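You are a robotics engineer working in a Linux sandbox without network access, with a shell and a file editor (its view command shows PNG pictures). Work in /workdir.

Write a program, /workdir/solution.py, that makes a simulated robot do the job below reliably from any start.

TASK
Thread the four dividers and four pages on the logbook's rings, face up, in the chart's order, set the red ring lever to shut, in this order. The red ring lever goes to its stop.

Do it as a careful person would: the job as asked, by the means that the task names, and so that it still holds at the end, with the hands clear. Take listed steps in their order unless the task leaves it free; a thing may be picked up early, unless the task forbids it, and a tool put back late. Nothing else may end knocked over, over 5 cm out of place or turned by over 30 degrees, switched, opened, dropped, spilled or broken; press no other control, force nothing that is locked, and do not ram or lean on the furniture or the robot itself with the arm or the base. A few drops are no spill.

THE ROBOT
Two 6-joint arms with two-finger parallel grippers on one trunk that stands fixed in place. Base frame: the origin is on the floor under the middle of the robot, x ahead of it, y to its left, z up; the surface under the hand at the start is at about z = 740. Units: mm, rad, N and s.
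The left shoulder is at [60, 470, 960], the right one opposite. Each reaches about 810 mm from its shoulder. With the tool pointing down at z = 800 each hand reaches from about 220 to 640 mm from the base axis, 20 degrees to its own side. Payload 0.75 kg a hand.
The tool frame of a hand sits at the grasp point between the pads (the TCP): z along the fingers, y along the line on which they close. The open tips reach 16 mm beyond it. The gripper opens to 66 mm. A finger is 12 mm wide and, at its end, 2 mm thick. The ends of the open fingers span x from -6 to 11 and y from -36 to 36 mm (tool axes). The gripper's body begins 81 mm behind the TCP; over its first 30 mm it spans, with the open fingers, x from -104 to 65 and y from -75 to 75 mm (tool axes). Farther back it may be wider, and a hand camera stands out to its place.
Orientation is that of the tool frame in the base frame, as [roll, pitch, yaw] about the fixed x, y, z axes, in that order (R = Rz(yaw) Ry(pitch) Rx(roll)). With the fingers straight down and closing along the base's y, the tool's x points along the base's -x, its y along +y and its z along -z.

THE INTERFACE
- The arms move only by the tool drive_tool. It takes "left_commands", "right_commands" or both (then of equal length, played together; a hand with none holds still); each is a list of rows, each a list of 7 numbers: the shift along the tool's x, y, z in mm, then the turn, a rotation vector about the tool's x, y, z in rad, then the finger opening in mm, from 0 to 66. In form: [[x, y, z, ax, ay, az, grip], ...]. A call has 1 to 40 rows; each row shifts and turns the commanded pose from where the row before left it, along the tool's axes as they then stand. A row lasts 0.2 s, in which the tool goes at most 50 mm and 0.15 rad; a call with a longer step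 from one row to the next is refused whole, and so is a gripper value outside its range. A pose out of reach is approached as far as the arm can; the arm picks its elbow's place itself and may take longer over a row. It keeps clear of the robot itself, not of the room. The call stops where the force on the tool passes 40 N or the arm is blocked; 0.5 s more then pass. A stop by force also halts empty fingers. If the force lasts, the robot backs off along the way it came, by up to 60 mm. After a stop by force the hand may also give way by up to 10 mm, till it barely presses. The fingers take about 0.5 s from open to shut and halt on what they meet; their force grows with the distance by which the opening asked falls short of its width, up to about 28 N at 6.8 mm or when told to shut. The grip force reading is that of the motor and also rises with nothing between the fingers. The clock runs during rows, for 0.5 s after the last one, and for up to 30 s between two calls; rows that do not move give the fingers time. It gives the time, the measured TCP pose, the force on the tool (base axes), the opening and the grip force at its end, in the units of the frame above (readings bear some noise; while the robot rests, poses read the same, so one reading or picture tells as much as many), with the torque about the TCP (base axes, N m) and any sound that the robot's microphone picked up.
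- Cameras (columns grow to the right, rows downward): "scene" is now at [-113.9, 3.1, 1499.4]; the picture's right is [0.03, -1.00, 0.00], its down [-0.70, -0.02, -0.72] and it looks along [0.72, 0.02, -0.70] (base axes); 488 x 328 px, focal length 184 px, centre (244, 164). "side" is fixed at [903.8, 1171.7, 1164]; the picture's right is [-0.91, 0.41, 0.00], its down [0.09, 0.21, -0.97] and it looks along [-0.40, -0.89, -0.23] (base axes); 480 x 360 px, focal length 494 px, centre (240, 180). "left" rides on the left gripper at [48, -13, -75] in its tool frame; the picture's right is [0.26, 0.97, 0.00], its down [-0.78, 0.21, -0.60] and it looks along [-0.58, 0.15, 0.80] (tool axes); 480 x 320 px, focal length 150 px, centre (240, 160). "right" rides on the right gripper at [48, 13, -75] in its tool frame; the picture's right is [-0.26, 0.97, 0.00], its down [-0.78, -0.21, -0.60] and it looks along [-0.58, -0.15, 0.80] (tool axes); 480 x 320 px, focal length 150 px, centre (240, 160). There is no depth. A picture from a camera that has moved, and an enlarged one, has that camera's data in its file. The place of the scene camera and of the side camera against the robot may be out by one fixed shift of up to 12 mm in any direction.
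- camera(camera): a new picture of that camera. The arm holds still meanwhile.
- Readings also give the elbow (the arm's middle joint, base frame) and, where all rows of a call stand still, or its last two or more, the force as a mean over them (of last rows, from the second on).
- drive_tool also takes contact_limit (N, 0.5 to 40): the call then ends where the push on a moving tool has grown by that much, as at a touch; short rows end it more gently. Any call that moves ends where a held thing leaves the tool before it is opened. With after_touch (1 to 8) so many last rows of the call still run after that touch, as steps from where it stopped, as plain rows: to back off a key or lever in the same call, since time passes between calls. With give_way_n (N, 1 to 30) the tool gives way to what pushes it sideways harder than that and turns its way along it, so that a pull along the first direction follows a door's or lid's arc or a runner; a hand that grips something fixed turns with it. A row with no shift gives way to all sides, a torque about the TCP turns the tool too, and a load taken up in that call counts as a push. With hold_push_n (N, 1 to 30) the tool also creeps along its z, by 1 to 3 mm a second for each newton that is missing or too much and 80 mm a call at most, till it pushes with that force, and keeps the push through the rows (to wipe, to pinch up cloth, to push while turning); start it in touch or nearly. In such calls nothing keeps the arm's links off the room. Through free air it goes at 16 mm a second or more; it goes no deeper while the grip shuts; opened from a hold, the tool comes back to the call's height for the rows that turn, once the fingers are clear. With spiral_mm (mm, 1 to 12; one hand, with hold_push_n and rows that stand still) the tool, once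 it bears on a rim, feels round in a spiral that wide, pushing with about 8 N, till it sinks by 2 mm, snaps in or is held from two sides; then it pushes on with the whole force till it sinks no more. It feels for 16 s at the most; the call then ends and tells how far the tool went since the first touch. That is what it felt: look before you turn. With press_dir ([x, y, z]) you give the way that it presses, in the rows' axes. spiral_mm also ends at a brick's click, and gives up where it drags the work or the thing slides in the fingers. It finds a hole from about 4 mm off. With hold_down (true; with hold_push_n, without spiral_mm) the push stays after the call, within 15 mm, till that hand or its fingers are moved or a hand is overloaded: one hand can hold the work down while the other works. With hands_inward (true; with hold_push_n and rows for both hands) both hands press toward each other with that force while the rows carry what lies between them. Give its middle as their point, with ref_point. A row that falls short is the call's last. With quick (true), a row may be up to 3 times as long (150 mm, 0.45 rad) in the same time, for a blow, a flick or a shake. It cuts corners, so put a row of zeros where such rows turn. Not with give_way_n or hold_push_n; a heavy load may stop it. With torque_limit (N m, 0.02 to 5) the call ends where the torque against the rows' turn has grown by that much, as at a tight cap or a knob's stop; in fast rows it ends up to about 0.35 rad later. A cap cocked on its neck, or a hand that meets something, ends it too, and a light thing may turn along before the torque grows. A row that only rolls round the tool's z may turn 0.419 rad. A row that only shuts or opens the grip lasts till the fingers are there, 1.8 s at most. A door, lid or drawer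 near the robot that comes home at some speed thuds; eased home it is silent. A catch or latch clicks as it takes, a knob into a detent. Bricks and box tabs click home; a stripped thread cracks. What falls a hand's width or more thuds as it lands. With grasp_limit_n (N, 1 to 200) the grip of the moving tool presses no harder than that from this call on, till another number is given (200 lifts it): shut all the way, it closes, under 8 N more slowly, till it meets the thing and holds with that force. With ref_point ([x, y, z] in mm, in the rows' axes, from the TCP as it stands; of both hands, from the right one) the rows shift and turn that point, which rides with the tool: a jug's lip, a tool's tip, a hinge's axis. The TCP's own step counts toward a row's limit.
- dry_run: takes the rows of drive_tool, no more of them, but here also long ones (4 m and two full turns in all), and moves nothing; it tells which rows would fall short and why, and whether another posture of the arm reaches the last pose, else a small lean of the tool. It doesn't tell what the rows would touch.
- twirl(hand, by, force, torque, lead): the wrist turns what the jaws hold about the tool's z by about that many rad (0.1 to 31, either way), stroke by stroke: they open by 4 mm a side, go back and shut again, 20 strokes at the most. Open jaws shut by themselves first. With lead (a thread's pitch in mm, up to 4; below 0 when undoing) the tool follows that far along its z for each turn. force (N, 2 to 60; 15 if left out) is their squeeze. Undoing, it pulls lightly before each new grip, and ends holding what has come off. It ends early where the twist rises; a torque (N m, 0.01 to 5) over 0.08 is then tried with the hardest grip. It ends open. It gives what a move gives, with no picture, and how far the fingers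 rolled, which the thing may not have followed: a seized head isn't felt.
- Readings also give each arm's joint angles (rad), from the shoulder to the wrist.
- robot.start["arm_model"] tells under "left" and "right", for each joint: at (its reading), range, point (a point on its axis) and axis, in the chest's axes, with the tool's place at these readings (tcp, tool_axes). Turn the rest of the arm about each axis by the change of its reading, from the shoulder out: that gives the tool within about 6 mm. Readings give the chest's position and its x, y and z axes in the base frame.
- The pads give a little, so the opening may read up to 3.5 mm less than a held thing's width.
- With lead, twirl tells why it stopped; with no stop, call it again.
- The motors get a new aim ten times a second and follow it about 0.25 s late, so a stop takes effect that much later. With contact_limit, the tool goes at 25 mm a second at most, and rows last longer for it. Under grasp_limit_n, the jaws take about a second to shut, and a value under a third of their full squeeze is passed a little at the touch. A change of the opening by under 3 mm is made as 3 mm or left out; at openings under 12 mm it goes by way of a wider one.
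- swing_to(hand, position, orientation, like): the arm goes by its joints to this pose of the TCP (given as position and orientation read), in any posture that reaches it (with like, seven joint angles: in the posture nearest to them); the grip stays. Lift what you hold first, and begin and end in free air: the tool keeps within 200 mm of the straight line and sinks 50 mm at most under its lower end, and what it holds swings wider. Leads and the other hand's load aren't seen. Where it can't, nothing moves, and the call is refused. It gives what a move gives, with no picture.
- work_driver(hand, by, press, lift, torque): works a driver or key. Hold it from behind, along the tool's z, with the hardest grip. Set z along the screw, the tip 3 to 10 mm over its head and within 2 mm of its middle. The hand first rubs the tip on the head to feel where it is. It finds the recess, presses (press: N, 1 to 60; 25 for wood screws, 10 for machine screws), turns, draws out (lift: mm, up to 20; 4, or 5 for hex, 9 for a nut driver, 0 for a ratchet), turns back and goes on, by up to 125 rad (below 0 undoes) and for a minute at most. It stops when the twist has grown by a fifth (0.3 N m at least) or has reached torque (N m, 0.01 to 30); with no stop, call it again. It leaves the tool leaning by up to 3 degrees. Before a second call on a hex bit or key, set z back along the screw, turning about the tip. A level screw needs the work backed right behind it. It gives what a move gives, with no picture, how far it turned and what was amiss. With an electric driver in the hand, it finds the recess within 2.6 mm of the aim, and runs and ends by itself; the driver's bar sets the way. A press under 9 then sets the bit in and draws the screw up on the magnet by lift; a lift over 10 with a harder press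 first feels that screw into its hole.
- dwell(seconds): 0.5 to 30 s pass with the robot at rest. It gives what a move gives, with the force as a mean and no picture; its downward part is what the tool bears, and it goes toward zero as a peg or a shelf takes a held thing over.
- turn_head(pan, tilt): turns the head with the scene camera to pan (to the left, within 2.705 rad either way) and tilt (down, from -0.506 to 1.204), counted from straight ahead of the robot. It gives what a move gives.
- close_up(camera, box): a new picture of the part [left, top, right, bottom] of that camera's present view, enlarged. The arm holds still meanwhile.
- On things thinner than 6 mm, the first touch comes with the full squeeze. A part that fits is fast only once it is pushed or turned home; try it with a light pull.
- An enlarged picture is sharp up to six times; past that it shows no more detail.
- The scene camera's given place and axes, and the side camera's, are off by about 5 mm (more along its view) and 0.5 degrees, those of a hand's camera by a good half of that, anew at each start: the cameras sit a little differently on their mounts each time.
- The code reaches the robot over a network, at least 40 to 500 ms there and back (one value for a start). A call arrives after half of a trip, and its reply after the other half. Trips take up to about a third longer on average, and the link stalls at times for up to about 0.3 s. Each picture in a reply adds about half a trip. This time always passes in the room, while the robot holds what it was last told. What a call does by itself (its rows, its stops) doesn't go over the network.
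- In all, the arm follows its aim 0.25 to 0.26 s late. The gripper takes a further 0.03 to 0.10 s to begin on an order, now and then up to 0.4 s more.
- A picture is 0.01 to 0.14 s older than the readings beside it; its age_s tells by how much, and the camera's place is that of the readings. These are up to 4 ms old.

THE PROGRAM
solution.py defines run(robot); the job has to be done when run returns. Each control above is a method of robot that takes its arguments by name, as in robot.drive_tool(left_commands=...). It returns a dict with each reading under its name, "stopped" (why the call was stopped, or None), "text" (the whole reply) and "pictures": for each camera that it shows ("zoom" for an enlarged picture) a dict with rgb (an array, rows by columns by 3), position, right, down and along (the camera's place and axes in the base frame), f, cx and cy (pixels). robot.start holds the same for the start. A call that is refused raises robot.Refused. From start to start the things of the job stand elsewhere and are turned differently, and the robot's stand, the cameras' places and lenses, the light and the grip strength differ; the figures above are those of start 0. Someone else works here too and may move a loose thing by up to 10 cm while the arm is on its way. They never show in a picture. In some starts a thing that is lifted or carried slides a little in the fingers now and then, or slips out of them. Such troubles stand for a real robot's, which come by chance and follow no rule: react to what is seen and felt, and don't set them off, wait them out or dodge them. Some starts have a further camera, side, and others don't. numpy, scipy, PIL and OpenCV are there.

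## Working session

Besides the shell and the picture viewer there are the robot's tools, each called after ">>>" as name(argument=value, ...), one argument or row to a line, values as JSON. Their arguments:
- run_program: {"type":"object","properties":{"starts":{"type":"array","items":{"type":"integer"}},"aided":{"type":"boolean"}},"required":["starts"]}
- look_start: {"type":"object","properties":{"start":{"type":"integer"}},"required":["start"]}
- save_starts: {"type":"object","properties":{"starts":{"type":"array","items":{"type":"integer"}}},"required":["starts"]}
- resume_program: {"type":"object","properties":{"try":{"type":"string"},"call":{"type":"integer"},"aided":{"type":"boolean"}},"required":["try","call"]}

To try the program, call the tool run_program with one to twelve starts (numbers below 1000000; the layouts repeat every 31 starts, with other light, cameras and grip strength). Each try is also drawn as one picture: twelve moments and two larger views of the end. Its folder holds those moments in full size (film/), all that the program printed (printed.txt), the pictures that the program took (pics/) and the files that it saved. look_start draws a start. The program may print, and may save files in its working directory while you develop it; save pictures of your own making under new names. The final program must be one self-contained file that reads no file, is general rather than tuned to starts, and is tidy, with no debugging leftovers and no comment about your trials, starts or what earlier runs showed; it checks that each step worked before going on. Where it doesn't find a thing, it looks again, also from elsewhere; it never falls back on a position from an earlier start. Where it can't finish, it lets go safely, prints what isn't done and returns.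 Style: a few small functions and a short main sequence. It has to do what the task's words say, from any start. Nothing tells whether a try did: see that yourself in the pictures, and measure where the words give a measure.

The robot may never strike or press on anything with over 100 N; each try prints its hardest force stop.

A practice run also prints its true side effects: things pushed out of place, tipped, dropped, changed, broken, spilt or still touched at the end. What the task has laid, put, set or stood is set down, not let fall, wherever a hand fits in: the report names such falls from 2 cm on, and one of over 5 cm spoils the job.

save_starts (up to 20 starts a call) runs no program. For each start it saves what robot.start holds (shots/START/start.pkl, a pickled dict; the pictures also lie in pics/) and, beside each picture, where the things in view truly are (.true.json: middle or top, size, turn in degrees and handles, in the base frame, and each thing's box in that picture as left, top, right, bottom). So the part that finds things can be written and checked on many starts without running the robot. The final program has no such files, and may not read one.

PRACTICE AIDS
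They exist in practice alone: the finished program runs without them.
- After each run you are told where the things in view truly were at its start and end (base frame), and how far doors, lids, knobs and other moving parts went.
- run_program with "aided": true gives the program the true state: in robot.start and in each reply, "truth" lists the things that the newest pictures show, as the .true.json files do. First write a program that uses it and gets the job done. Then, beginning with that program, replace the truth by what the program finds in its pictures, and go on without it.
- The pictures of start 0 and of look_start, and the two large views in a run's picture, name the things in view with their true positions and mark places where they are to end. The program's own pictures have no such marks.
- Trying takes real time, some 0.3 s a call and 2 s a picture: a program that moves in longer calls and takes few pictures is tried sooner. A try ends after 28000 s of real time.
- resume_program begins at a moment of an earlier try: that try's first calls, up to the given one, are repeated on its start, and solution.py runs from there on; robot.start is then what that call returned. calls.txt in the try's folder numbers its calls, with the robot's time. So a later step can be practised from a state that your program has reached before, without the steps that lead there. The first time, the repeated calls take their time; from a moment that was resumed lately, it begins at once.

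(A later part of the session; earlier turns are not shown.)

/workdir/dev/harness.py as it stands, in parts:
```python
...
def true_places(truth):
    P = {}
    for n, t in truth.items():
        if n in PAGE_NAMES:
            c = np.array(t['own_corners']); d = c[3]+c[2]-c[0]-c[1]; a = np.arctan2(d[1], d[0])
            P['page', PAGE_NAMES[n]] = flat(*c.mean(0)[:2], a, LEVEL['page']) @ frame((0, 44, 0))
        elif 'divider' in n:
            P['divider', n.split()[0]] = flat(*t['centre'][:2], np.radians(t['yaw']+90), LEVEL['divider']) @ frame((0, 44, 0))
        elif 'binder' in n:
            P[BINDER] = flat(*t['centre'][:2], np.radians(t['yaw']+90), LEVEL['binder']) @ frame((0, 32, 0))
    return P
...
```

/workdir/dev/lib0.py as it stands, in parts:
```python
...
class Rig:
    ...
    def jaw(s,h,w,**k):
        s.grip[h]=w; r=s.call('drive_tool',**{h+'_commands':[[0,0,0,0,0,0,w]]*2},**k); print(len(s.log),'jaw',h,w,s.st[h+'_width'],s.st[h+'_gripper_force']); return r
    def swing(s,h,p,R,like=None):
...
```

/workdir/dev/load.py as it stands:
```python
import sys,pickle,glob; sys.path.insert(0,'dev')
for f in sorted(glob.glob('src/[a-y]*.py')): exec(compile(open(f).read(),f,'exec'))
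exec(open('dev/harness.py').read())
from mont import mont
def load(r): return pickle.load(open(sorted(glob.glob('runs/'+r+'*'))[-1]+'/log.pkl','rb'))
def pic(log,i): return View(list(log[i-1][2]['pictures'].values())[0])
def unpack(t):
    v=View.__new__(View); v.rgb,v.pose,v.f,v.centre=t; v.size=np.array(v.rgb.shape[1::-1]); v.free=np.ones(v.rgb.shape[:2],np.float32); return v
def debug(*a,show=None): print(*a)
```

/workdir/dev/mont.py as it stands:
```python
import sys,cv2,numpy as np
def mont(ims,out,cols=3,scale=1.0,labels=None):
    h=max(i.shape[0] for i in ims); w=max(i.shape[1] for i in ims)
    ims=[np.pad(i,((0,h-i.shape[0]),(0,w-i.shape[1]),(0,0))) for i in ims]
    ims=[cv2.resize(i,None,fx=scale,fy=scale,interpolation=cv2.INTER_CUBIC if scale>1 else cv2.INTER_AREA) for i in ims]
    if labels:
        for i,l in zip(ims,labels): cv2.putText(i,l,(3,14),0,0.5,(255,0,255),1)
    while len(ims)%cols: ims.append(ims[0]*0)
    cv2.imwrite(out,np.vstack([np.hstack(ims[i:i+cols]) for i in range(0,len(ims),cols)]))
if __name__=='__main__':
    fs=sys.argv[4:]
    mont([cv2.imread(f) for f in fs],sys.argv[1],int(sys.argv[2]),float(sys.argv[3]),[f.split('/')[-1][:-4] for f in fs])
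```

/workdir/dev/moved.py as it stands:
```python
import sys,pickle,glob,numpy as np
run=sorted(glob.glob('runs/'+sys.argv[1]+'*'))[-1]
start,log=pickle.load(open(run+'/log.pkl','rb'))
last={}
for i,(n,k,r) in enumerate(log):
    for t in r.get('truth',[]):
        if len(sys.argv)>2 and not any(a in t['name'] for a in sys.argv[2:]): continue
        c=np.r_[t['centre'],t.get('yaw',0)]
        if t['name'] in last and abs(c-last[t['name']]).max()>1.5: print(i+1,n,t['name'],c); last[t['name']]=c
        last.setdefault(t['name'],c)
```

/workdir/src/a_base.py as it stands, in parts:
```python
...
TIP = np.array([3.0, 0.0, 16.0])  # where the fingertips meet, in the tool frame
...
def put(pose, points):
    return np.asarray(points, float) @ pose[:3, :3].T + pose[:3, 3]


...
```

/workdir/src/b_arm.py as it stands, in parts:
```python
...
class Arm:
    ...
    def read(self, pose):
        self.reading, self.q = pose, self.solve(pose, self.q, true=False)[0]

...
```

>>> run_program(
  starts=[0,2,10,5],
  aided=true,
)

```text
start 0: the program ran to its end; ended at 169 s after 103 calls; force stops 0; side effects: none; picture: runs/023_start0/film.png
truly, at the start (base frame, mm): blue divider middle [500.0, 218.0, 786.0], turned -88.0 degrees; shut down page middle [330.0, -304.0, 762.0], its own corners [[244.0, -254.0, 761.0], [244.0, -362.0, 762.0], [415.0, -362.0, 762.0], [415.0, -254.0, 762.0]], 100% lying open; green divider middle [505.0, -462.0, 786.0], turned -82.0 degrees; cameras page middle [330.0, 386.0, 762.0], its own corners [[245.0, 436.0, 761.0], [245.0, 328.0, 761.0], [416.0, 328.0, 762.0], [416.0, 436.0, 762.0]], 100% lying open; yellow divider middle [518.0, 390.0, 786.0], turned -90.0 degrees; batteries page middle [330.0, -438.0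, 762.0], its own corners [[244.0, -388.0, 761.0], [244.0, -496.0, 761.0], [415.0, -496.0, 762.0], [415.0, -388.0, 762.0]], 100% lying open; red divider middle [506.0, -278.0, 786.0], turned -83.0 degrees; start up page middle [330.0, 252.0, 762.0], its own corners [[245.0, 302.0, 761.0], [245.0, 194.0, 761.0], [416.0, 194.0, 762.0], [416.0, 302.0, 762.0]], 100% lying open; logbook binder middle [457.0, -108.0, 756.0], turned -90.0 degrees; red ring lever middle [371.0, -43.0, 751.0], turned to 45.0 degrees (shut 0.0, open 45.0); logbook ring bow middle [457.0, -31.0, 774.0], turned to 45.0 degrees (shut 0.0, open 45.0); logbook front cover middle [458.0, 98.0, 741.0], turned to -0.0 degrees (shut 90.0, open 0.0); logbook spine middle [458.0, -5.0, 741.0], turned to -0.0 degrees (shut 90.0, open 0.0); filing chart middle [750.0, 4.0, 873.0], turned -98.0 degrees
truly, at the end (base frame, mm): blue divider middle [456.0, -117.0, 744.0], turned -90.0 degrees; shut down page middle [339.0, -31.0, 750.0], its own corners [[419.0, 26.0, 751.0], [323.0, 66.0, 752.0], [253.0, -87.0, 740.0], [351.0, -128.0, 753.0]], 100% lying open; green divider middle [505.0, -462.0, 786.0], turned -82.0 degrees; cameras page middle [330.0, 386.0, 762.0], its own corners [[245.0, 436.0, 761.0], [245.0, 328.0, 761.0], [416.0, 328.0, 762.0], [416.0, 436.0, 762.0]], 100% lying open; yellow divider middle [518.0, 390.0, 786.0], turned -90.0 degrees; batteries page middle [330.0, -438.0, 762.0], its own corners [[244.0, -388.0, 761.0], [244.0, -496.0, 761.0], [415.0, -496.0, 762.0], [415.0, -388.0, 762.0]], 100% lying open; red divider middle [506.0, -278.0, 786.0], turned -83.0 degrees; start up page middle [330.0, 252.0, 762.0], its own corners [[245.0, 302.0, 761.0], [245.0, 194.0, 761.0],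 [416.0, 194.0, 762.0], [416.0, 302.0, 762.0]], 100% lying open; logbook binder middle [457.0, -106.0, 756.0], turned -90.0 degrees; red ring lever middle [371.0, -42.0, 751.0], turned to 45.0 degrees (shut 0.0, open 45.0); logbook ring bow middle [458.0, -29.0, 774.0], turned to 45.0 degrees (shut 0.0, open 45.0); logbook spine middle [458.0, -3.0, 741.0], turned to -0.0 degrees (shut 90.0, open 0.0); logbook front cover middle [458.0, 99.0, 741.0], turned to -0.0 degrees (shut 90.0, open 0.0); filing chart middle [750.0, 4.0, 873.0], turned -98.0 degrees
truly, parts that move: red ring lever turns from 0 (shut) to 45 (open) degrees: 45 at the start, 45 to 45 on the way, 45 at the end; logbook ring bow turns from 0 (shut) to 45 (open) degrees: 45 at the start, 45 to 45 on the way, 45 at the end; logbook front cover turns from 90 (shut) to 0 (open) degrees: -0 at the start, -0 to -0 on the way, -0 at the end; logbook spine turns from 90 (shut) to 0 (open) degrees: -0 at the start, -0 to -0 on the way, -0 at the end; hole punch lever turns from 0 (shut) to 16 (open) degrees: -0 at the start, -0 to -0 on the way, -0 at the end
63 True; 103 TROUBLE it is not to be seen above the posts thread

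start 2: the program ran to its end; ended at 578 s after 341 calls; force stops 0; side effects: log page is still touched; picture: runs/023_start2/film.png
truly, at the start (base frame, mm): blue divider middle [564.0, 279.0, 786.0], turned -93.0 degrees; shut down page middle [380.0, -254.0, 762.0], its own corners [[294.0, -204.0, 761.0], [294.0, -312.0, 762.0], [465.0, -312.0, 762.0], [465.0, -204.0, 762.0]], 100% lying open; green divider middle [549.0, -412.0, 786.0], turned -92.0 degrees; cameras page middle [380.0, 436.0, 762.0], its own corners [[295.0, 486.0, 761.0], [295.0, 378.0, 761.0], [466.0, 378.0, 762.0], [466.0, 486.0, 762.0]], 100% lying open; yellow divider middle [566.0, 442.0, 786.0], turned -94.0 degrees; batteries page middle [380.0, -388.0, 762.0], its own corners [[294.0, -338.0, 761.0], [294.0, -446.0, 761.0], [465.0, -446.0, 762.0], [465.0, -338.0, 762.0]], 100% lying open; red divider middle [560.0, -251.0, 786.0], turned -90.0 degrees; start up page middle [380.0, 302.0, 762.0], its own corners [[295.0, 352.0, 761.0], [295.0, 244.0, 761.0], [466.0, 244.0, 762.0], [466.0, 352.0, 762.0]], 100% lying open; logbook binder middle [459.0, -68.0, 756.0], turned -94.0 degrees; red ring lever middle [377.0, 1.0, 751.0], turned to 45.0 degrees (shut 0.0, open 45.0); logbook front cover middle [472.0, 137.0, 741.0], turned to -0.0 degrees (shut 90.0, open 0.0); logbook ring bow middle [464.0, 9.0, 774.0], turned to 45.0 degrees (shut 0.0, open 45.0); logbook spine middle [466.0, 35.0, 741.0], turned to -0.0 degrees (shut 90.0, open 0.0)
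truly, at the end (base frame, mm): blue divider middle [454.0, -78.0, 744.0], turned -97.0 degrees; shut down page middle [455.0, -75.0, 745.0], its own corners [[375.0, -16.0, 745.0], [365.0, -124.0, 745.0], [535.0, -141.0, 745.0], [545.0, -33.0, 745.0]], 100% lying open; green divider middle [454.0, -78.0, 746.0], turned -97.0 degrees; cameras page middle [456.0, -71.0, 788.0], its own corners [[373.0, -30.0, 758.0], [373.0, -130.0, 796.0], [540.0, -125.0, 811.0], [540.0, -31.0, 758.0]], 95% lying open; yellow divider middle [566.0, 442.0, 786.0], turned -94.0 degrees; batteries page middle [380.0, -388.0, 762.0], its own corners [[294.0, -338.0, 761.0], [294.0, -446.0, 761.0], [465.0, -446.0, 762.0], [465.0, -338.0, 762.0]], 100% lying open; red divider middle [560.0, -251.0, 786.0], turned -90.0 degrees; start up page middle [380.0, 302.0, 762.0], its own corners [[295.0, 352.0, 761.0], [295.0, 244.0, 761.0], [466.0, 244.0, 762.0], [466.0, 352.0, 762.0]], 100% lying open; logbook binder middle [458.0, -66.0, 756.0], turned -94.0 degrees; red ring lever middle [376.0, 3.0, 751.0], turned to 45.0 degrees (shut 0.0, open 45.0); logbook ring bow middle [464.0, 10.0, 774.0], turned to 45.0 degrees (shut 0.0, open 45.0); logbook spine middle [465.0, 36.0, 741.0], turned to -0.0 degrees (shut 90.0, open 0.0); logbook front cover middle [473.0, 138.0, 741.0], turned to -0.0 degrees (shut 90.0, open 0.0); filing chart middle [805.0, 75.0, 873.0], turned -92.0 degrees
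truly, parts that move: red ring lever turns from 0 (shut) to 45 (open) degrees: 45 at the start, 45 to 45 on the way, 45 at the end; logbook front cover turns from 90 (shut) to 0 (open) degrees: -0 at the start, -0 to -0 on the way, -0 at the end; logbook ring bow turns from 0 (shut) to 45 (open) degrees: 45 at the start, 45 to 45 on the way, 45 at the end; logbook spine turns from 90 (shut) to 0 (open) degrees: -0 at the start, -0 to -0 on the way, -0 at the end; hole punch lever turns from 0 (shut) to 16 (open) degrees: -0 at the start, -0 to -0 on the way, -0 at the end
65 True; 136 True; 202 True; 341 TROUBLE its holes do not go onto the posts thread

start 10: the program ran to its end; ended at 244 s after 199 calls; force stops 0; side effects: log page is still touched; picture: runs/023_start10/film.png
truly, at the start (base frame, mm): blue divider middle [548.0, 171.0, 786.0], turned -85.0 degrees; shut down page middle [380.0, -354.0, 762.0], its own corners [[295.0, -304.0, 761.0], [294.0, -412.0, 762.0], [465.0, -412.0, 762.0], [465.0, -304.0, 762.0]], 100% lying open; green divider middle [545.0, -516.0, 786.0], turned -88.0 degrees; cameras page middle [380.0, 336.0, 762.0], its own corners [[295.0, 386.0, 761.0], [295.0, 278.0, 761.0], [465.0, 278.0, 762.0], [465.0, 386.0, 762.0]], 100% lying open; yellow divider middle [560.0, 341.0, 786.0], turned -96.0 degrees; batteries page middle [380.0, -488.0, 762.0], its own corners [[295.0, -438.0, 761.0], [295.0, -546.0, 761.0], [465.0, -546.0, 762.0], [465.0, -438.0, 762.0]], 100% lying open; red divider middle [568.0, -350.0, 786.0], turned -90.0 degrees; start up page middle [380.0, 202.0, 762.0], its own corners [[295.0, 252.0, 761.0], [295.0, 144.0, 761.0], [465.0, 144.0, 762.0], [465.0, 252.0, 762.0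]], 100% lying open; logbook binder middle [418.0, -182.0, 756.0], turned -91.0 degrees; red ring lever middle [333.0, -116.0, 751.0], turned to 45.0 degrees (shut 0.0, open 45.0); logbook front cover middle [423.0, 23.0, 741.0], turned to -0.0 degrees (shut 90.0, open 0.0); logbook ring bow middle [420.0, -105.0, 774.0], turned to 45.0 degrees (shut 0.0, open 45.0); logbook spine middle [421.0, -79.0, 741.0], turned to -0.0 degrees (shut 90.0, open 0.0)
truly, at the end (base frame, mm): blue divider middle [416.0, -194.0, 744.0], turned -92.0 degrees; shut down page middle [421.0, -194.0, 784.0], its own corners [[338.0, -145.0, 762.0], [335.0, -246.0, 799.0], [503.0, -255.0, 793.0], [507.0, -151.0, 764.0]], 100% lying open; green divider middle [545.0, -516.0, 786.0], turned -88.0 degrees; cameras page middle [380.0, 336.0, 762.0], its own corners [[295.0, 386.0, 761.0], [295.0, 278.0, 761.0], [465.0, 278.0, 762.0], [465.0, 386.0, 762.0]], 100% lying open; yellow divider middle [560.0, 341.0, 786.0], turned -96.0 degrees; batteries page middle [380.0, -488.0, 762.0], its own corners [[295.0, -438.0, 761.0], [295.0, -546.0, 761.0], [465.0, -546.0, 762.0], [465.0, -438.0, 762.0]], 100% lying open; red divider middle [568.0, -350.0, 786.0], turned -90.0 degrees; start up page middle [380.0, 202.0, 762.0], its own corners [[295.0, 252.0, 761.0], [295.0, 144.0, 761.0], [465.0, 144.0, 762.0], [465.0, 252.0, 762.0]], 100% lying open; logbook binder middle [419.0, -182.0, 756.0], turned -91.0 degrees; red ring lever middle [333.0, -117.0, 751.0], turned to 45.0 degrees (shut 0.0, open 45.0); logbook ring bow middle [420.0, -105.0, 774.0], turned to 45.0 degrees (shut 0.0, open 45.0); logbook spine middle [421.0, -79.0, 741.0], turned to -0.0 degrees (shut 90.0, open 0.0); logbook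 front cover middle [423.0, 23.0, 741.0], turned to -0.0 degrees (shut 90.0, open 0.0); filing chart middle [807.0, -139.0, 873.0], turned -88.0 degrees
truly, parts that move: red ring lever turns from 0 (shut) to 45 (open) degrees: 45 at the start, 45 to 45 on the way, 45 at the end; logbook front cover turns from 90 (shut) to 0 (open) degrees: -0 at the start, -0 to -0 on the way, -0 at the end; logbook ring bow turns from 0 (shut) to 45 (open) degrees: 45 at the start, 45 to 45 on the way, 45 at the end; logbook spine turns from 90 (shut) to 0 (open) degrees: -0 at the start, -0 to -0 on the way, -0 at the end; hole punch lever turns from 0 (shut) to 16 (open) degrees: -0 at the start, -0 to -0 on the way, -0 at the end
64 True; 199 TROUBLE its holes do not go onto the posts thread

start 5: the program ran to its end; ended at 152 s after 96 calls; force stops 0; side effects: none; picture: runs/023_start5/film.png
truly, at the start (base frame, mm): blue divider middle [561.0, 287.0, 786.0], turned -87.0 degrees; shut down page middle [380.0, -254.0, 762.0], its own corners [[294.0, -204.0, 761.0], [294.0, -312.0, 762.0], [465.0, -312.0, 762.0], [465.0, -204.0, 762.0]], 100% lying open; green divider middle [549.0, -389.0, 786.0], turned -91.0 degrees; cameras page middle [380.0, 436.0, 762.0], its own corners [[295.0, 486.0, 761.0], [295.0, 378.0, 761.0], [466.0, 378.0, 762.0], [466.0, 486.0, 762.0]], 100% lying open; yellow divider middle [558.0, 451.0, 786.0], turned -82.0 degrees; batteries page middle [380.0, -388.0, 762.0], its own corners [[294.0, -338.0, 761.0], [294.0, -446.0, 761.0], [465.0, -446.0, 762.0], [465.0, -338.0, 762.0]], 100% lying open; red divider middle [558.0, -235.0, 786.0], turned -88.0 degrees; start up page middle [380.0, 302.0, 762.0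], its own corners [[295.0, 352.0, 761.0], [295.0, 244.0, 761.0], [466.0, 244.0, 762.0], [466.0, 352.0, 762.0]], 100% lying open; logbook binder middle [450.0, -63.0, 756.0], turned -97.0 degrees; red ring lever middle [371.0, 11.0, 751.0], turned to 45.0 degrees (shut 0.0, open 45.0); logbook ring bow middle [459.0, 14.0, 774.0], turned to 45.0 degrees (shut 0.0, open 45.0); logbook spine middle [462.0, 40.0, 741.0], turned to -0.0 degrees (shut 90.0, open 0.0); logbook front cover middle [475.0, 141.0, 741.0], turned to -0.0 degrees (shut 90.0, open 0.0)
truly, at the end (base frame, mm): blue divider middle [445.0, -73.0, 744.0], turned -100.0 degrees; shut down page middle [380.0, -254.0, 762.0], its own corners [[294.0, -204.0, 761.0], [294.0, -312.0, 762.0], [465.0, -312.0, 762.0], [465.0, -204.0, 762.0]], 100% lying open; green divider middle [549.0, -389.0, 786.0], turned -91.0 degrees; cameras page middle [380.0, 436.0, 762.0], its own corners [[295.0, 486.0, 761.0], [295.0, 378.0, 761.0], [466.0, 378.0, 762.0], [466.0, 486.0, 762.0]], 100% lying open; yellow divider middle [558.0, 451.0, 786.0], turned -82.0 degrees; batteries page middle [380.0, -388.0, 762.0], its own corners [[294.0, -338.0, 761.0], [294.0, -446.0, 761.0], [465.0, -446.0, 762.0], [465.0, -338.0, 762.0]], 100% lying open; red divider middle [558.0, -235.0, 786.0], turned -88.0 degrees; start up page middle [380.0, 302.0, 762.0], its own corners [[295.0, 352.0, 761.0], [295.0, 244.0, 761.0], [466.0, 244.0, 762.0], [466.0, 352.0, 762.0]], 100% lying open; logbook binder middle [450.0, -62.0, 756.0], turned -97.0 degrees; red ring lever middle [372.0, 12.0, 751.0], turned to 45.0 degrees (shut 0.0, open 45.0); logbook ring bow middle [460.0, 15.0, 774.0], turned to 45.0 degrees (shut 0.0, open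 45.0); logbook spine middle [463.0, 40.0, 741.0], turned to -0.0 degrees (shut 90.0, open 0.0); logbook front cover middle [475.0, 142.0, 741.0], turned to -0.0 degrees (shut 90.0, open 0.0)
truly, parts that move: red ring lever turns from 0 (shut) to 45 (open) degrees: 45 at the start, 45 to 45 on the way, 45 at the end; logbook ring bow turns from 0 (shut) to 45 (open) degrees: 45 at the start, 45 to 45 on the way, 45 at the end; logbook spine turns from 90 (shut) to 0 (open) degrees: -0 at the start, -0 to -0 on the way, -0 at the end; logbook front cover turns from 90 (shut) to 0 (open) degrees: -0 at the start, -0 to -0 on the way, -0 at the end; hole punch lever turns from 0 (shut) to 16 (open) degrees: -0 at the start, -0 to -0 on the way, -0 at the end
68 True; 96 TROUBLE it is not in the fingers hand_over
```

```bash
cd /workdir; for r in runs/023*; do echo $r; grep -E "HOLES|lever" $r/dbg.txt | cut -c1-150; done
```

```text
runs/023_start0
55 HOLES [ -0.8  -0.3 -12.1  -0.8  -0.1 -11.9]
runs/023_start10
56 HOLES [ -0.4   0.9 -12.7  -0.4   0.7 -12.3]
117 HOLES [ 0.8 -1.2 -0.8  0.4 -2.1 -0.2]
127 HOLES [ 0.6 -1.5 -0.4  1.1 -2.3 -0.9]
147 HOLES [ 2.  -5.9  0.6  1.6 -7.3  1. ]
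168 HOLES [ 1.8 -3.  -0.2  1.5 -4.9  0.2]
178 HOLES [ 2.  -5.5  0.8  1.3 -7.2  1.4]
199 HOLES [ 2.8 -4.4  0.5  2.8 -5.8  0.3]
runs/023_start2
57 HOLES [ -0.6   0.4 -15.1  -1.5   0.5 -14.6]
117 HOLES [ 2.1  2.4 -1.7  1.7  0.4 -3.6]
128 HOLES [ 0.3 -1.6 -6.6 -0.7 -1.  -6.6]
194 HOLES [ -0.6  -1.1 -11.1  -1.7  -0.5  -9.4]
248 HOLES [-0.  -1.9 -2.6 -0.6 -0.8 -5.1]
273 HOLES [-2.3 -2.  -0.8 -3.   2.1 -1.1]
299 HOLES [-4.9 -2.1 -1.6 -5.9  2.6 -1.3]
310 HOLES [-2.7 -3.9  0.1 -3.5  1.6  1.3]
326 HOLES [-4.4 -2.   0.3 -4.1  2.7 -0.6]
341 HOLES [-4.2 -2.8 -0.8 -5.1  1.8 -1.3]
runs/023_start5
60 HOLES [ 0.9 -0.3 -7.1 -0.4  0.6 -5.4]
```

```bash
cd /workdir && awk '$1>=64' runs/023_start0/dbg.txt | cut -c1-120;  python3 dev/moved.py 023_start0 "shut down"; awk '$1>=69' runs/023_start5/dbg.txt | cut -c1-120; python3 dev/mont.py /tmp/a.png 3 0.5 $(ls runs/023_start0/fit*locate* | tail -n 2) runs/023_start0/fit068* $(ls runs/023_start5/fit*locate* | tail -n 2) runs/023_start5/fit073*
```

```text
64 check ('page', 'blue') 1.0 [ 0.1  0.  -0. ]
64 grip ('page', 'blue') [12.   4.  78.  60.   0.  26.   4.4 10.6]
66 fix right [ 2.1 -0.9  3.2  0.2  0.5  0.5] 0.8 662 696
68 fix right [-1.5  0.8 -0.7 -0.  -0.   0. ] 1.0 471 501
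68 target 0.96 [-0.1  0.1  0. ]
77 fix right [ 0.1  0.7 -0.5 -0.1 -0.1 -0.2] 0.5 151 279
78 fix left [-0.3  0.5  0.4 -0.2 -0.2  0. ] 0.7 113 234
79 locate [  6.    5.5 -24.    3.  -12.1  -7.4] 0.51
88 fix left [ 0.1  1.5 -0.4 -0.1 -0.2 -0. ] 0.8 283 325
89 fix right [-0.2 -0.4  0.1  0.1 -0.  -0.2] 0.5 264 360
90 locate [  9.2 -14.1  14.5  -7.   -0.2  -6.9] 0.48
97 watch 190
99 fix left [ 0.3  0.2  0.3  0.1 -0.1  0. ] 0.5 160 172
101 fix right [ 0.2 -0.4 -0.3 -0.  -0.  -0. ] 0.4 364 403
103 sheet [0.2 0.1 0.  0.3 0.2 0.6] 0.78 | [-2.9  4.1 -6.2  5.3 -0.9  1.8  5.6  9.5 -2.3  5.5] 0.19 [ 5.2 -3.5  2.9  7.9
73 drive_tool shut down page [ 314. -291.  766.    0.]
74 drive_tool shut down page [ 368. -304.  953.    0.]
75 drive_tool shut down page [378. -41. 928.   0.]
76 drive_tool shut down page [380. -40. 929.   0.]
80 drive_tool shut down page [387. -38. 933.   0.]
81 drive_tool shut down page [389. -38. 933.   0.]
83 drive_tool shut down page [380. -39. 929.   0.]
84 drive_tool shut down page [339. -31. 750.   0.]
69 check ('page', 'blue') 1.0 [ 0.1  0.  -0. ]
69 grip ('page', 'blue') [12.   4.  42.  44.   0.  26.   4.9 15. ]
71 fix right [-2.9 -4.   1.6  0.5  0.  -0. ] 1.1 396 419
73 fix right [-1.  -2.1 -1.   0.2 -0.2 -0.1] 1.4 248 263
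73 target 0.92 [-0.3  0.2  0. ]
84 fix right [ 1.4 -3.1  2.3  0.4 -0.3  0. ] 1.3 352 368
85 fix left [-2.  -1.3 -0.3  0.1 -0.   0.1] 0.8 193 218
86 locate [ 2.9  2.  -7.2 11.2  6.3 -9.9] 0.41
94 fix left [-0.3  1.3 -0.1  0.1 -0.1  0. ] 1.0 291 315
95 fix right [ 0.4  0.8 -0.8  0.1  0.2 -0.3] 0.9 320 340
96 locate [-6.7  8.5  6.2 -2.6 -9.7  4.4] 0.33
```

View /tmp/a.png

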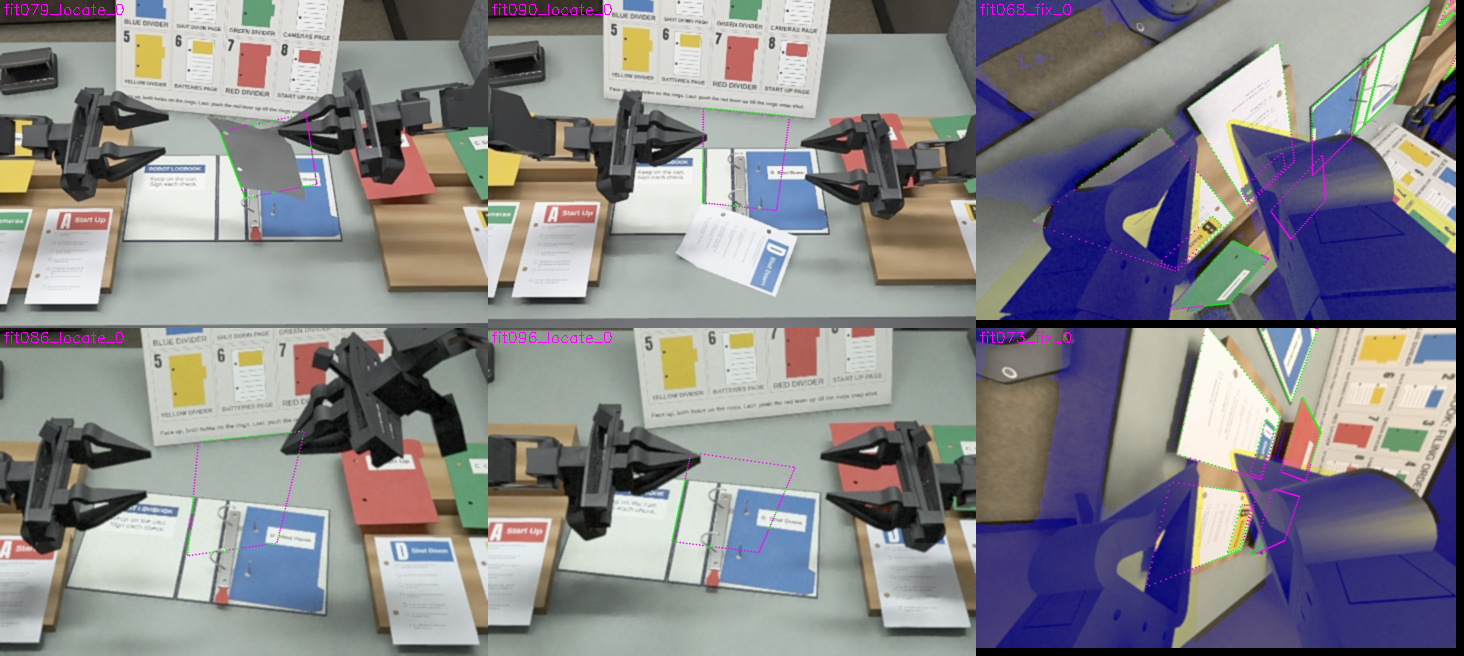

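```bash
cd /workdir && cat > dev/tr.py <<'EOF'
# tr.py RUN a b name : tool tips and the sheet's truth per drive call
exec(open('/workdir/dev/load.py').read())
run=sorted(glob.glob('runs/'+sys.argv[1]+'*'))[-1]; s,log=load(sys.argv[1]); tr=pickle.load(open(run+'/track.pkl','rb'))
for i,side,pose,op,*_ in tr:
    if int(sys.argv[2])<=i<=int(sys.argv[3]):
        r=log[i-1][2]; T=[t for t in r.get('truth',[]) if sys.argv[4] in t['name']]
        print(i,side[0],put(pose,TIP),int(op),r[side+'_width'],r[side+'_gripper_force'],np.round(r[side+'_force']).astype(int),*[str(np.array(t['own_corners']).astype(int).tolist()).replace(' ','') if 'own_corners' in t else (t['centre'],t.get('yaw'),t.get('tilt')) for t in T])
EOF
python3 dev/tr.py 023_start5 70 82 shut; python3 dev/tr.py 023_start0 71 84 shut
python3 - <<'EOF'
exec(open('/workdir/dev/load.py').read())
for r in sorted(glob.glob('runs/01[89]*')+glob.glob('runs/023*')):
    s,log=pickle.load(open(r+'/log.pkl','rb')); last={'left':66,'right':66}; out=[]
    for n,k,rep in log:
        for side in last:
            if side+'_commands' in k:
                g=k[side+'_commands'][-1][6]
                if g==0 and last[side]>0: out.append(side[0]+str(rep[side+'_width']))
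                last[side]=g
    print(r[5:],*out)
EOF
```

```text
70 r [ 294.  -321.1  856.3] 66 65.9 0.1 [0 0 1] [[294,-204,761],[294,-312,762],[465,-312,762],[465,-204,762]]
72 r [ 293.8 -321.8  815.3] 26 25.9 0.0 [0 1 4] [[294,-204,761],[294,-312,762],[465,-312,762],[465,-204,762]]
74 r [ 293.2 -319.9  796.2] 26 25.9 0.0 [-2  0 -4] [[294,-204,761],[294,-312,762],[465,-312,762],[465,-204,762]]
75 r [ 298.2 -320.1  797.2] 26 25.9 0.0 [ 0 -2 -6] [[294,-204,761],[294,-312,762],[465,-312,762],[465,-204,762]]
76 r [ 304.4 -309.9  789.2] 26 25.9 0.1 [-3  0  4] [[294,-204,761],[294,-312,762],[465,-312,762],[465,-204,762]]
77 r [ 308.6 -309.3  781.2] 26 25.9 0.0 [-1  0 -6] [[294,-204,761],[294,-312,762],[465,-312,762],[465,-204,762]]
78 r [ 315.2 -307.6  784.1] 26 25.9 0.2 [ 2  2 -8] [[294,-204,761],[294,-312,762],[465,-312,762],[465,-204,762]]
79 r [ 314.6 -307.3  782.8] 26 25.9 0.1 [ 1  1 -6] [[294,-204,761],[294,-312,762],[465,-312,762],[465,-204,762]]
80 r [ 313.1 -307.4  782.3] 0 0.0 25.9 [ 1  1 -6] [[294,-204,761],[294,-312,762],[465,-312,762],[465,-204,762]]
81 r [ 347.3 -282.6 1014.2] 0 0.0 25.9 [ 2  1 -3] [[294,-204,761],[294,-312,762],[465,-312,762],[465,-204,762]]
82 r [ 362.7  -66.9 1030.9] 0 0.0 26.0 [-4 -4 -2] [[294,-204,761],[294,-312,762],[465,-312,762],[465,-204,762]]
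71 r [ 263.5 -351.7  764.5] 26 26.1 0.2 [-2 -1  3] [[245,-253,761],[244,-361,762],[415,-362,762],[416,-254,762]]
72 r [ 263.2 -350.8  758.5] 26 26.1 0.0 [-1  0 -1] [[245,-253,761],[244,-361,762],[415,-362,762],[416,-254,762]]
73 r [ 263.  -350.4  758.6] 0 1.4 27.6 [ 1 -2  0] [[227,-264,740],[245,-351,764],[407,-330,762],[385,-225,762]]
74 r [ 304.8 -322.7  989.8] 0 1.4 27.9 [ 1  0 -3] [[303,-239,938],[288,-323,995],[413,-392,943],[432,-305,882]]
75 r [ 357.6  -63.2 1009.9] 0 1.4 27.5 [-4 -3  1] [[390,29,997],[350,-65,1021],[354,-113,859],[398,-18,834]]
76 l [ 361.9   80.7 1005.5] 56 56.0 0.1 [1 0 2] [[391,30,997],[351,-64,1021],[356,-112,860],[401,-18,835]]
80 l [357.5  -9.2 997.9] 56 56.0 0.1 [-3  4  2] [[400,26,1006],[352,-64,1022],[362,-104,858],[415,-12,842]]
81 l [361.8 -12.3 990.8] 56 56.0 0.0 [-1  1  0] [[401,25,1007],[352,-64,1022],[362,-103,858],[419,-13,843]]
82 l [359.7 -13.1 990.7] 56 56.0 0.0 [0 1 0] [[400,27,1006],[352,-64,1022],[362,-104,858],[417,-12,842]]
83 l [359.7 -13.1 991.2] 0 0.0 21.7 [-2  0  0] [[392,31,997],[352,-63,1021],[356,-111,860],[401,-17,835]]
84 r [ 359.6  -60.9 1009.8] 50 50.2 0.1 [-3 -2  1] [[419,26,751],[323,66,752],[253,-87,740],[351,-128,751]]
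018_start1 l9.3 r0.6 r1.4 l1.4 r1.4 r7.8 l1.2 r0.6
018_start2 l9.6 r0.8
018_start3 l9.3 r0.6
018_start4 l10.0 r0.4 r1.2 l1.4 r1.6 r7.2 l0.6 r0.4
019_start0 l8.1 r0.6 r1.4 l1.4 r1.7 r7.5 l0.9 r0.6
019_start2 l9.2 r0.8 r1.6 l1.6 r1.6 r8.8 l0.8 r0.8 l1.2 r1.6
019_start3 l9.2 r0.6 r1.1 l1.5 r1.5 r7.7 l0.9 r0.6 l1.6 r1.5 l9.6 r0.6 r1.4 l1.4 r1.6 r7.9 l0.9 r0.6
023_start0 l9.3 r0.6 r1.4 l0.0 r0.0
023_start10 l8.8 r0.3 r1.4 l1.4 r1.4
023_start2 l9.6 r0.8 r1.2 l1.6 r1.6 r8.0 l0.8 r0.8 l1.2 r1.6
023_start5 l8.6 r0.6 r0.0 l0.0
```

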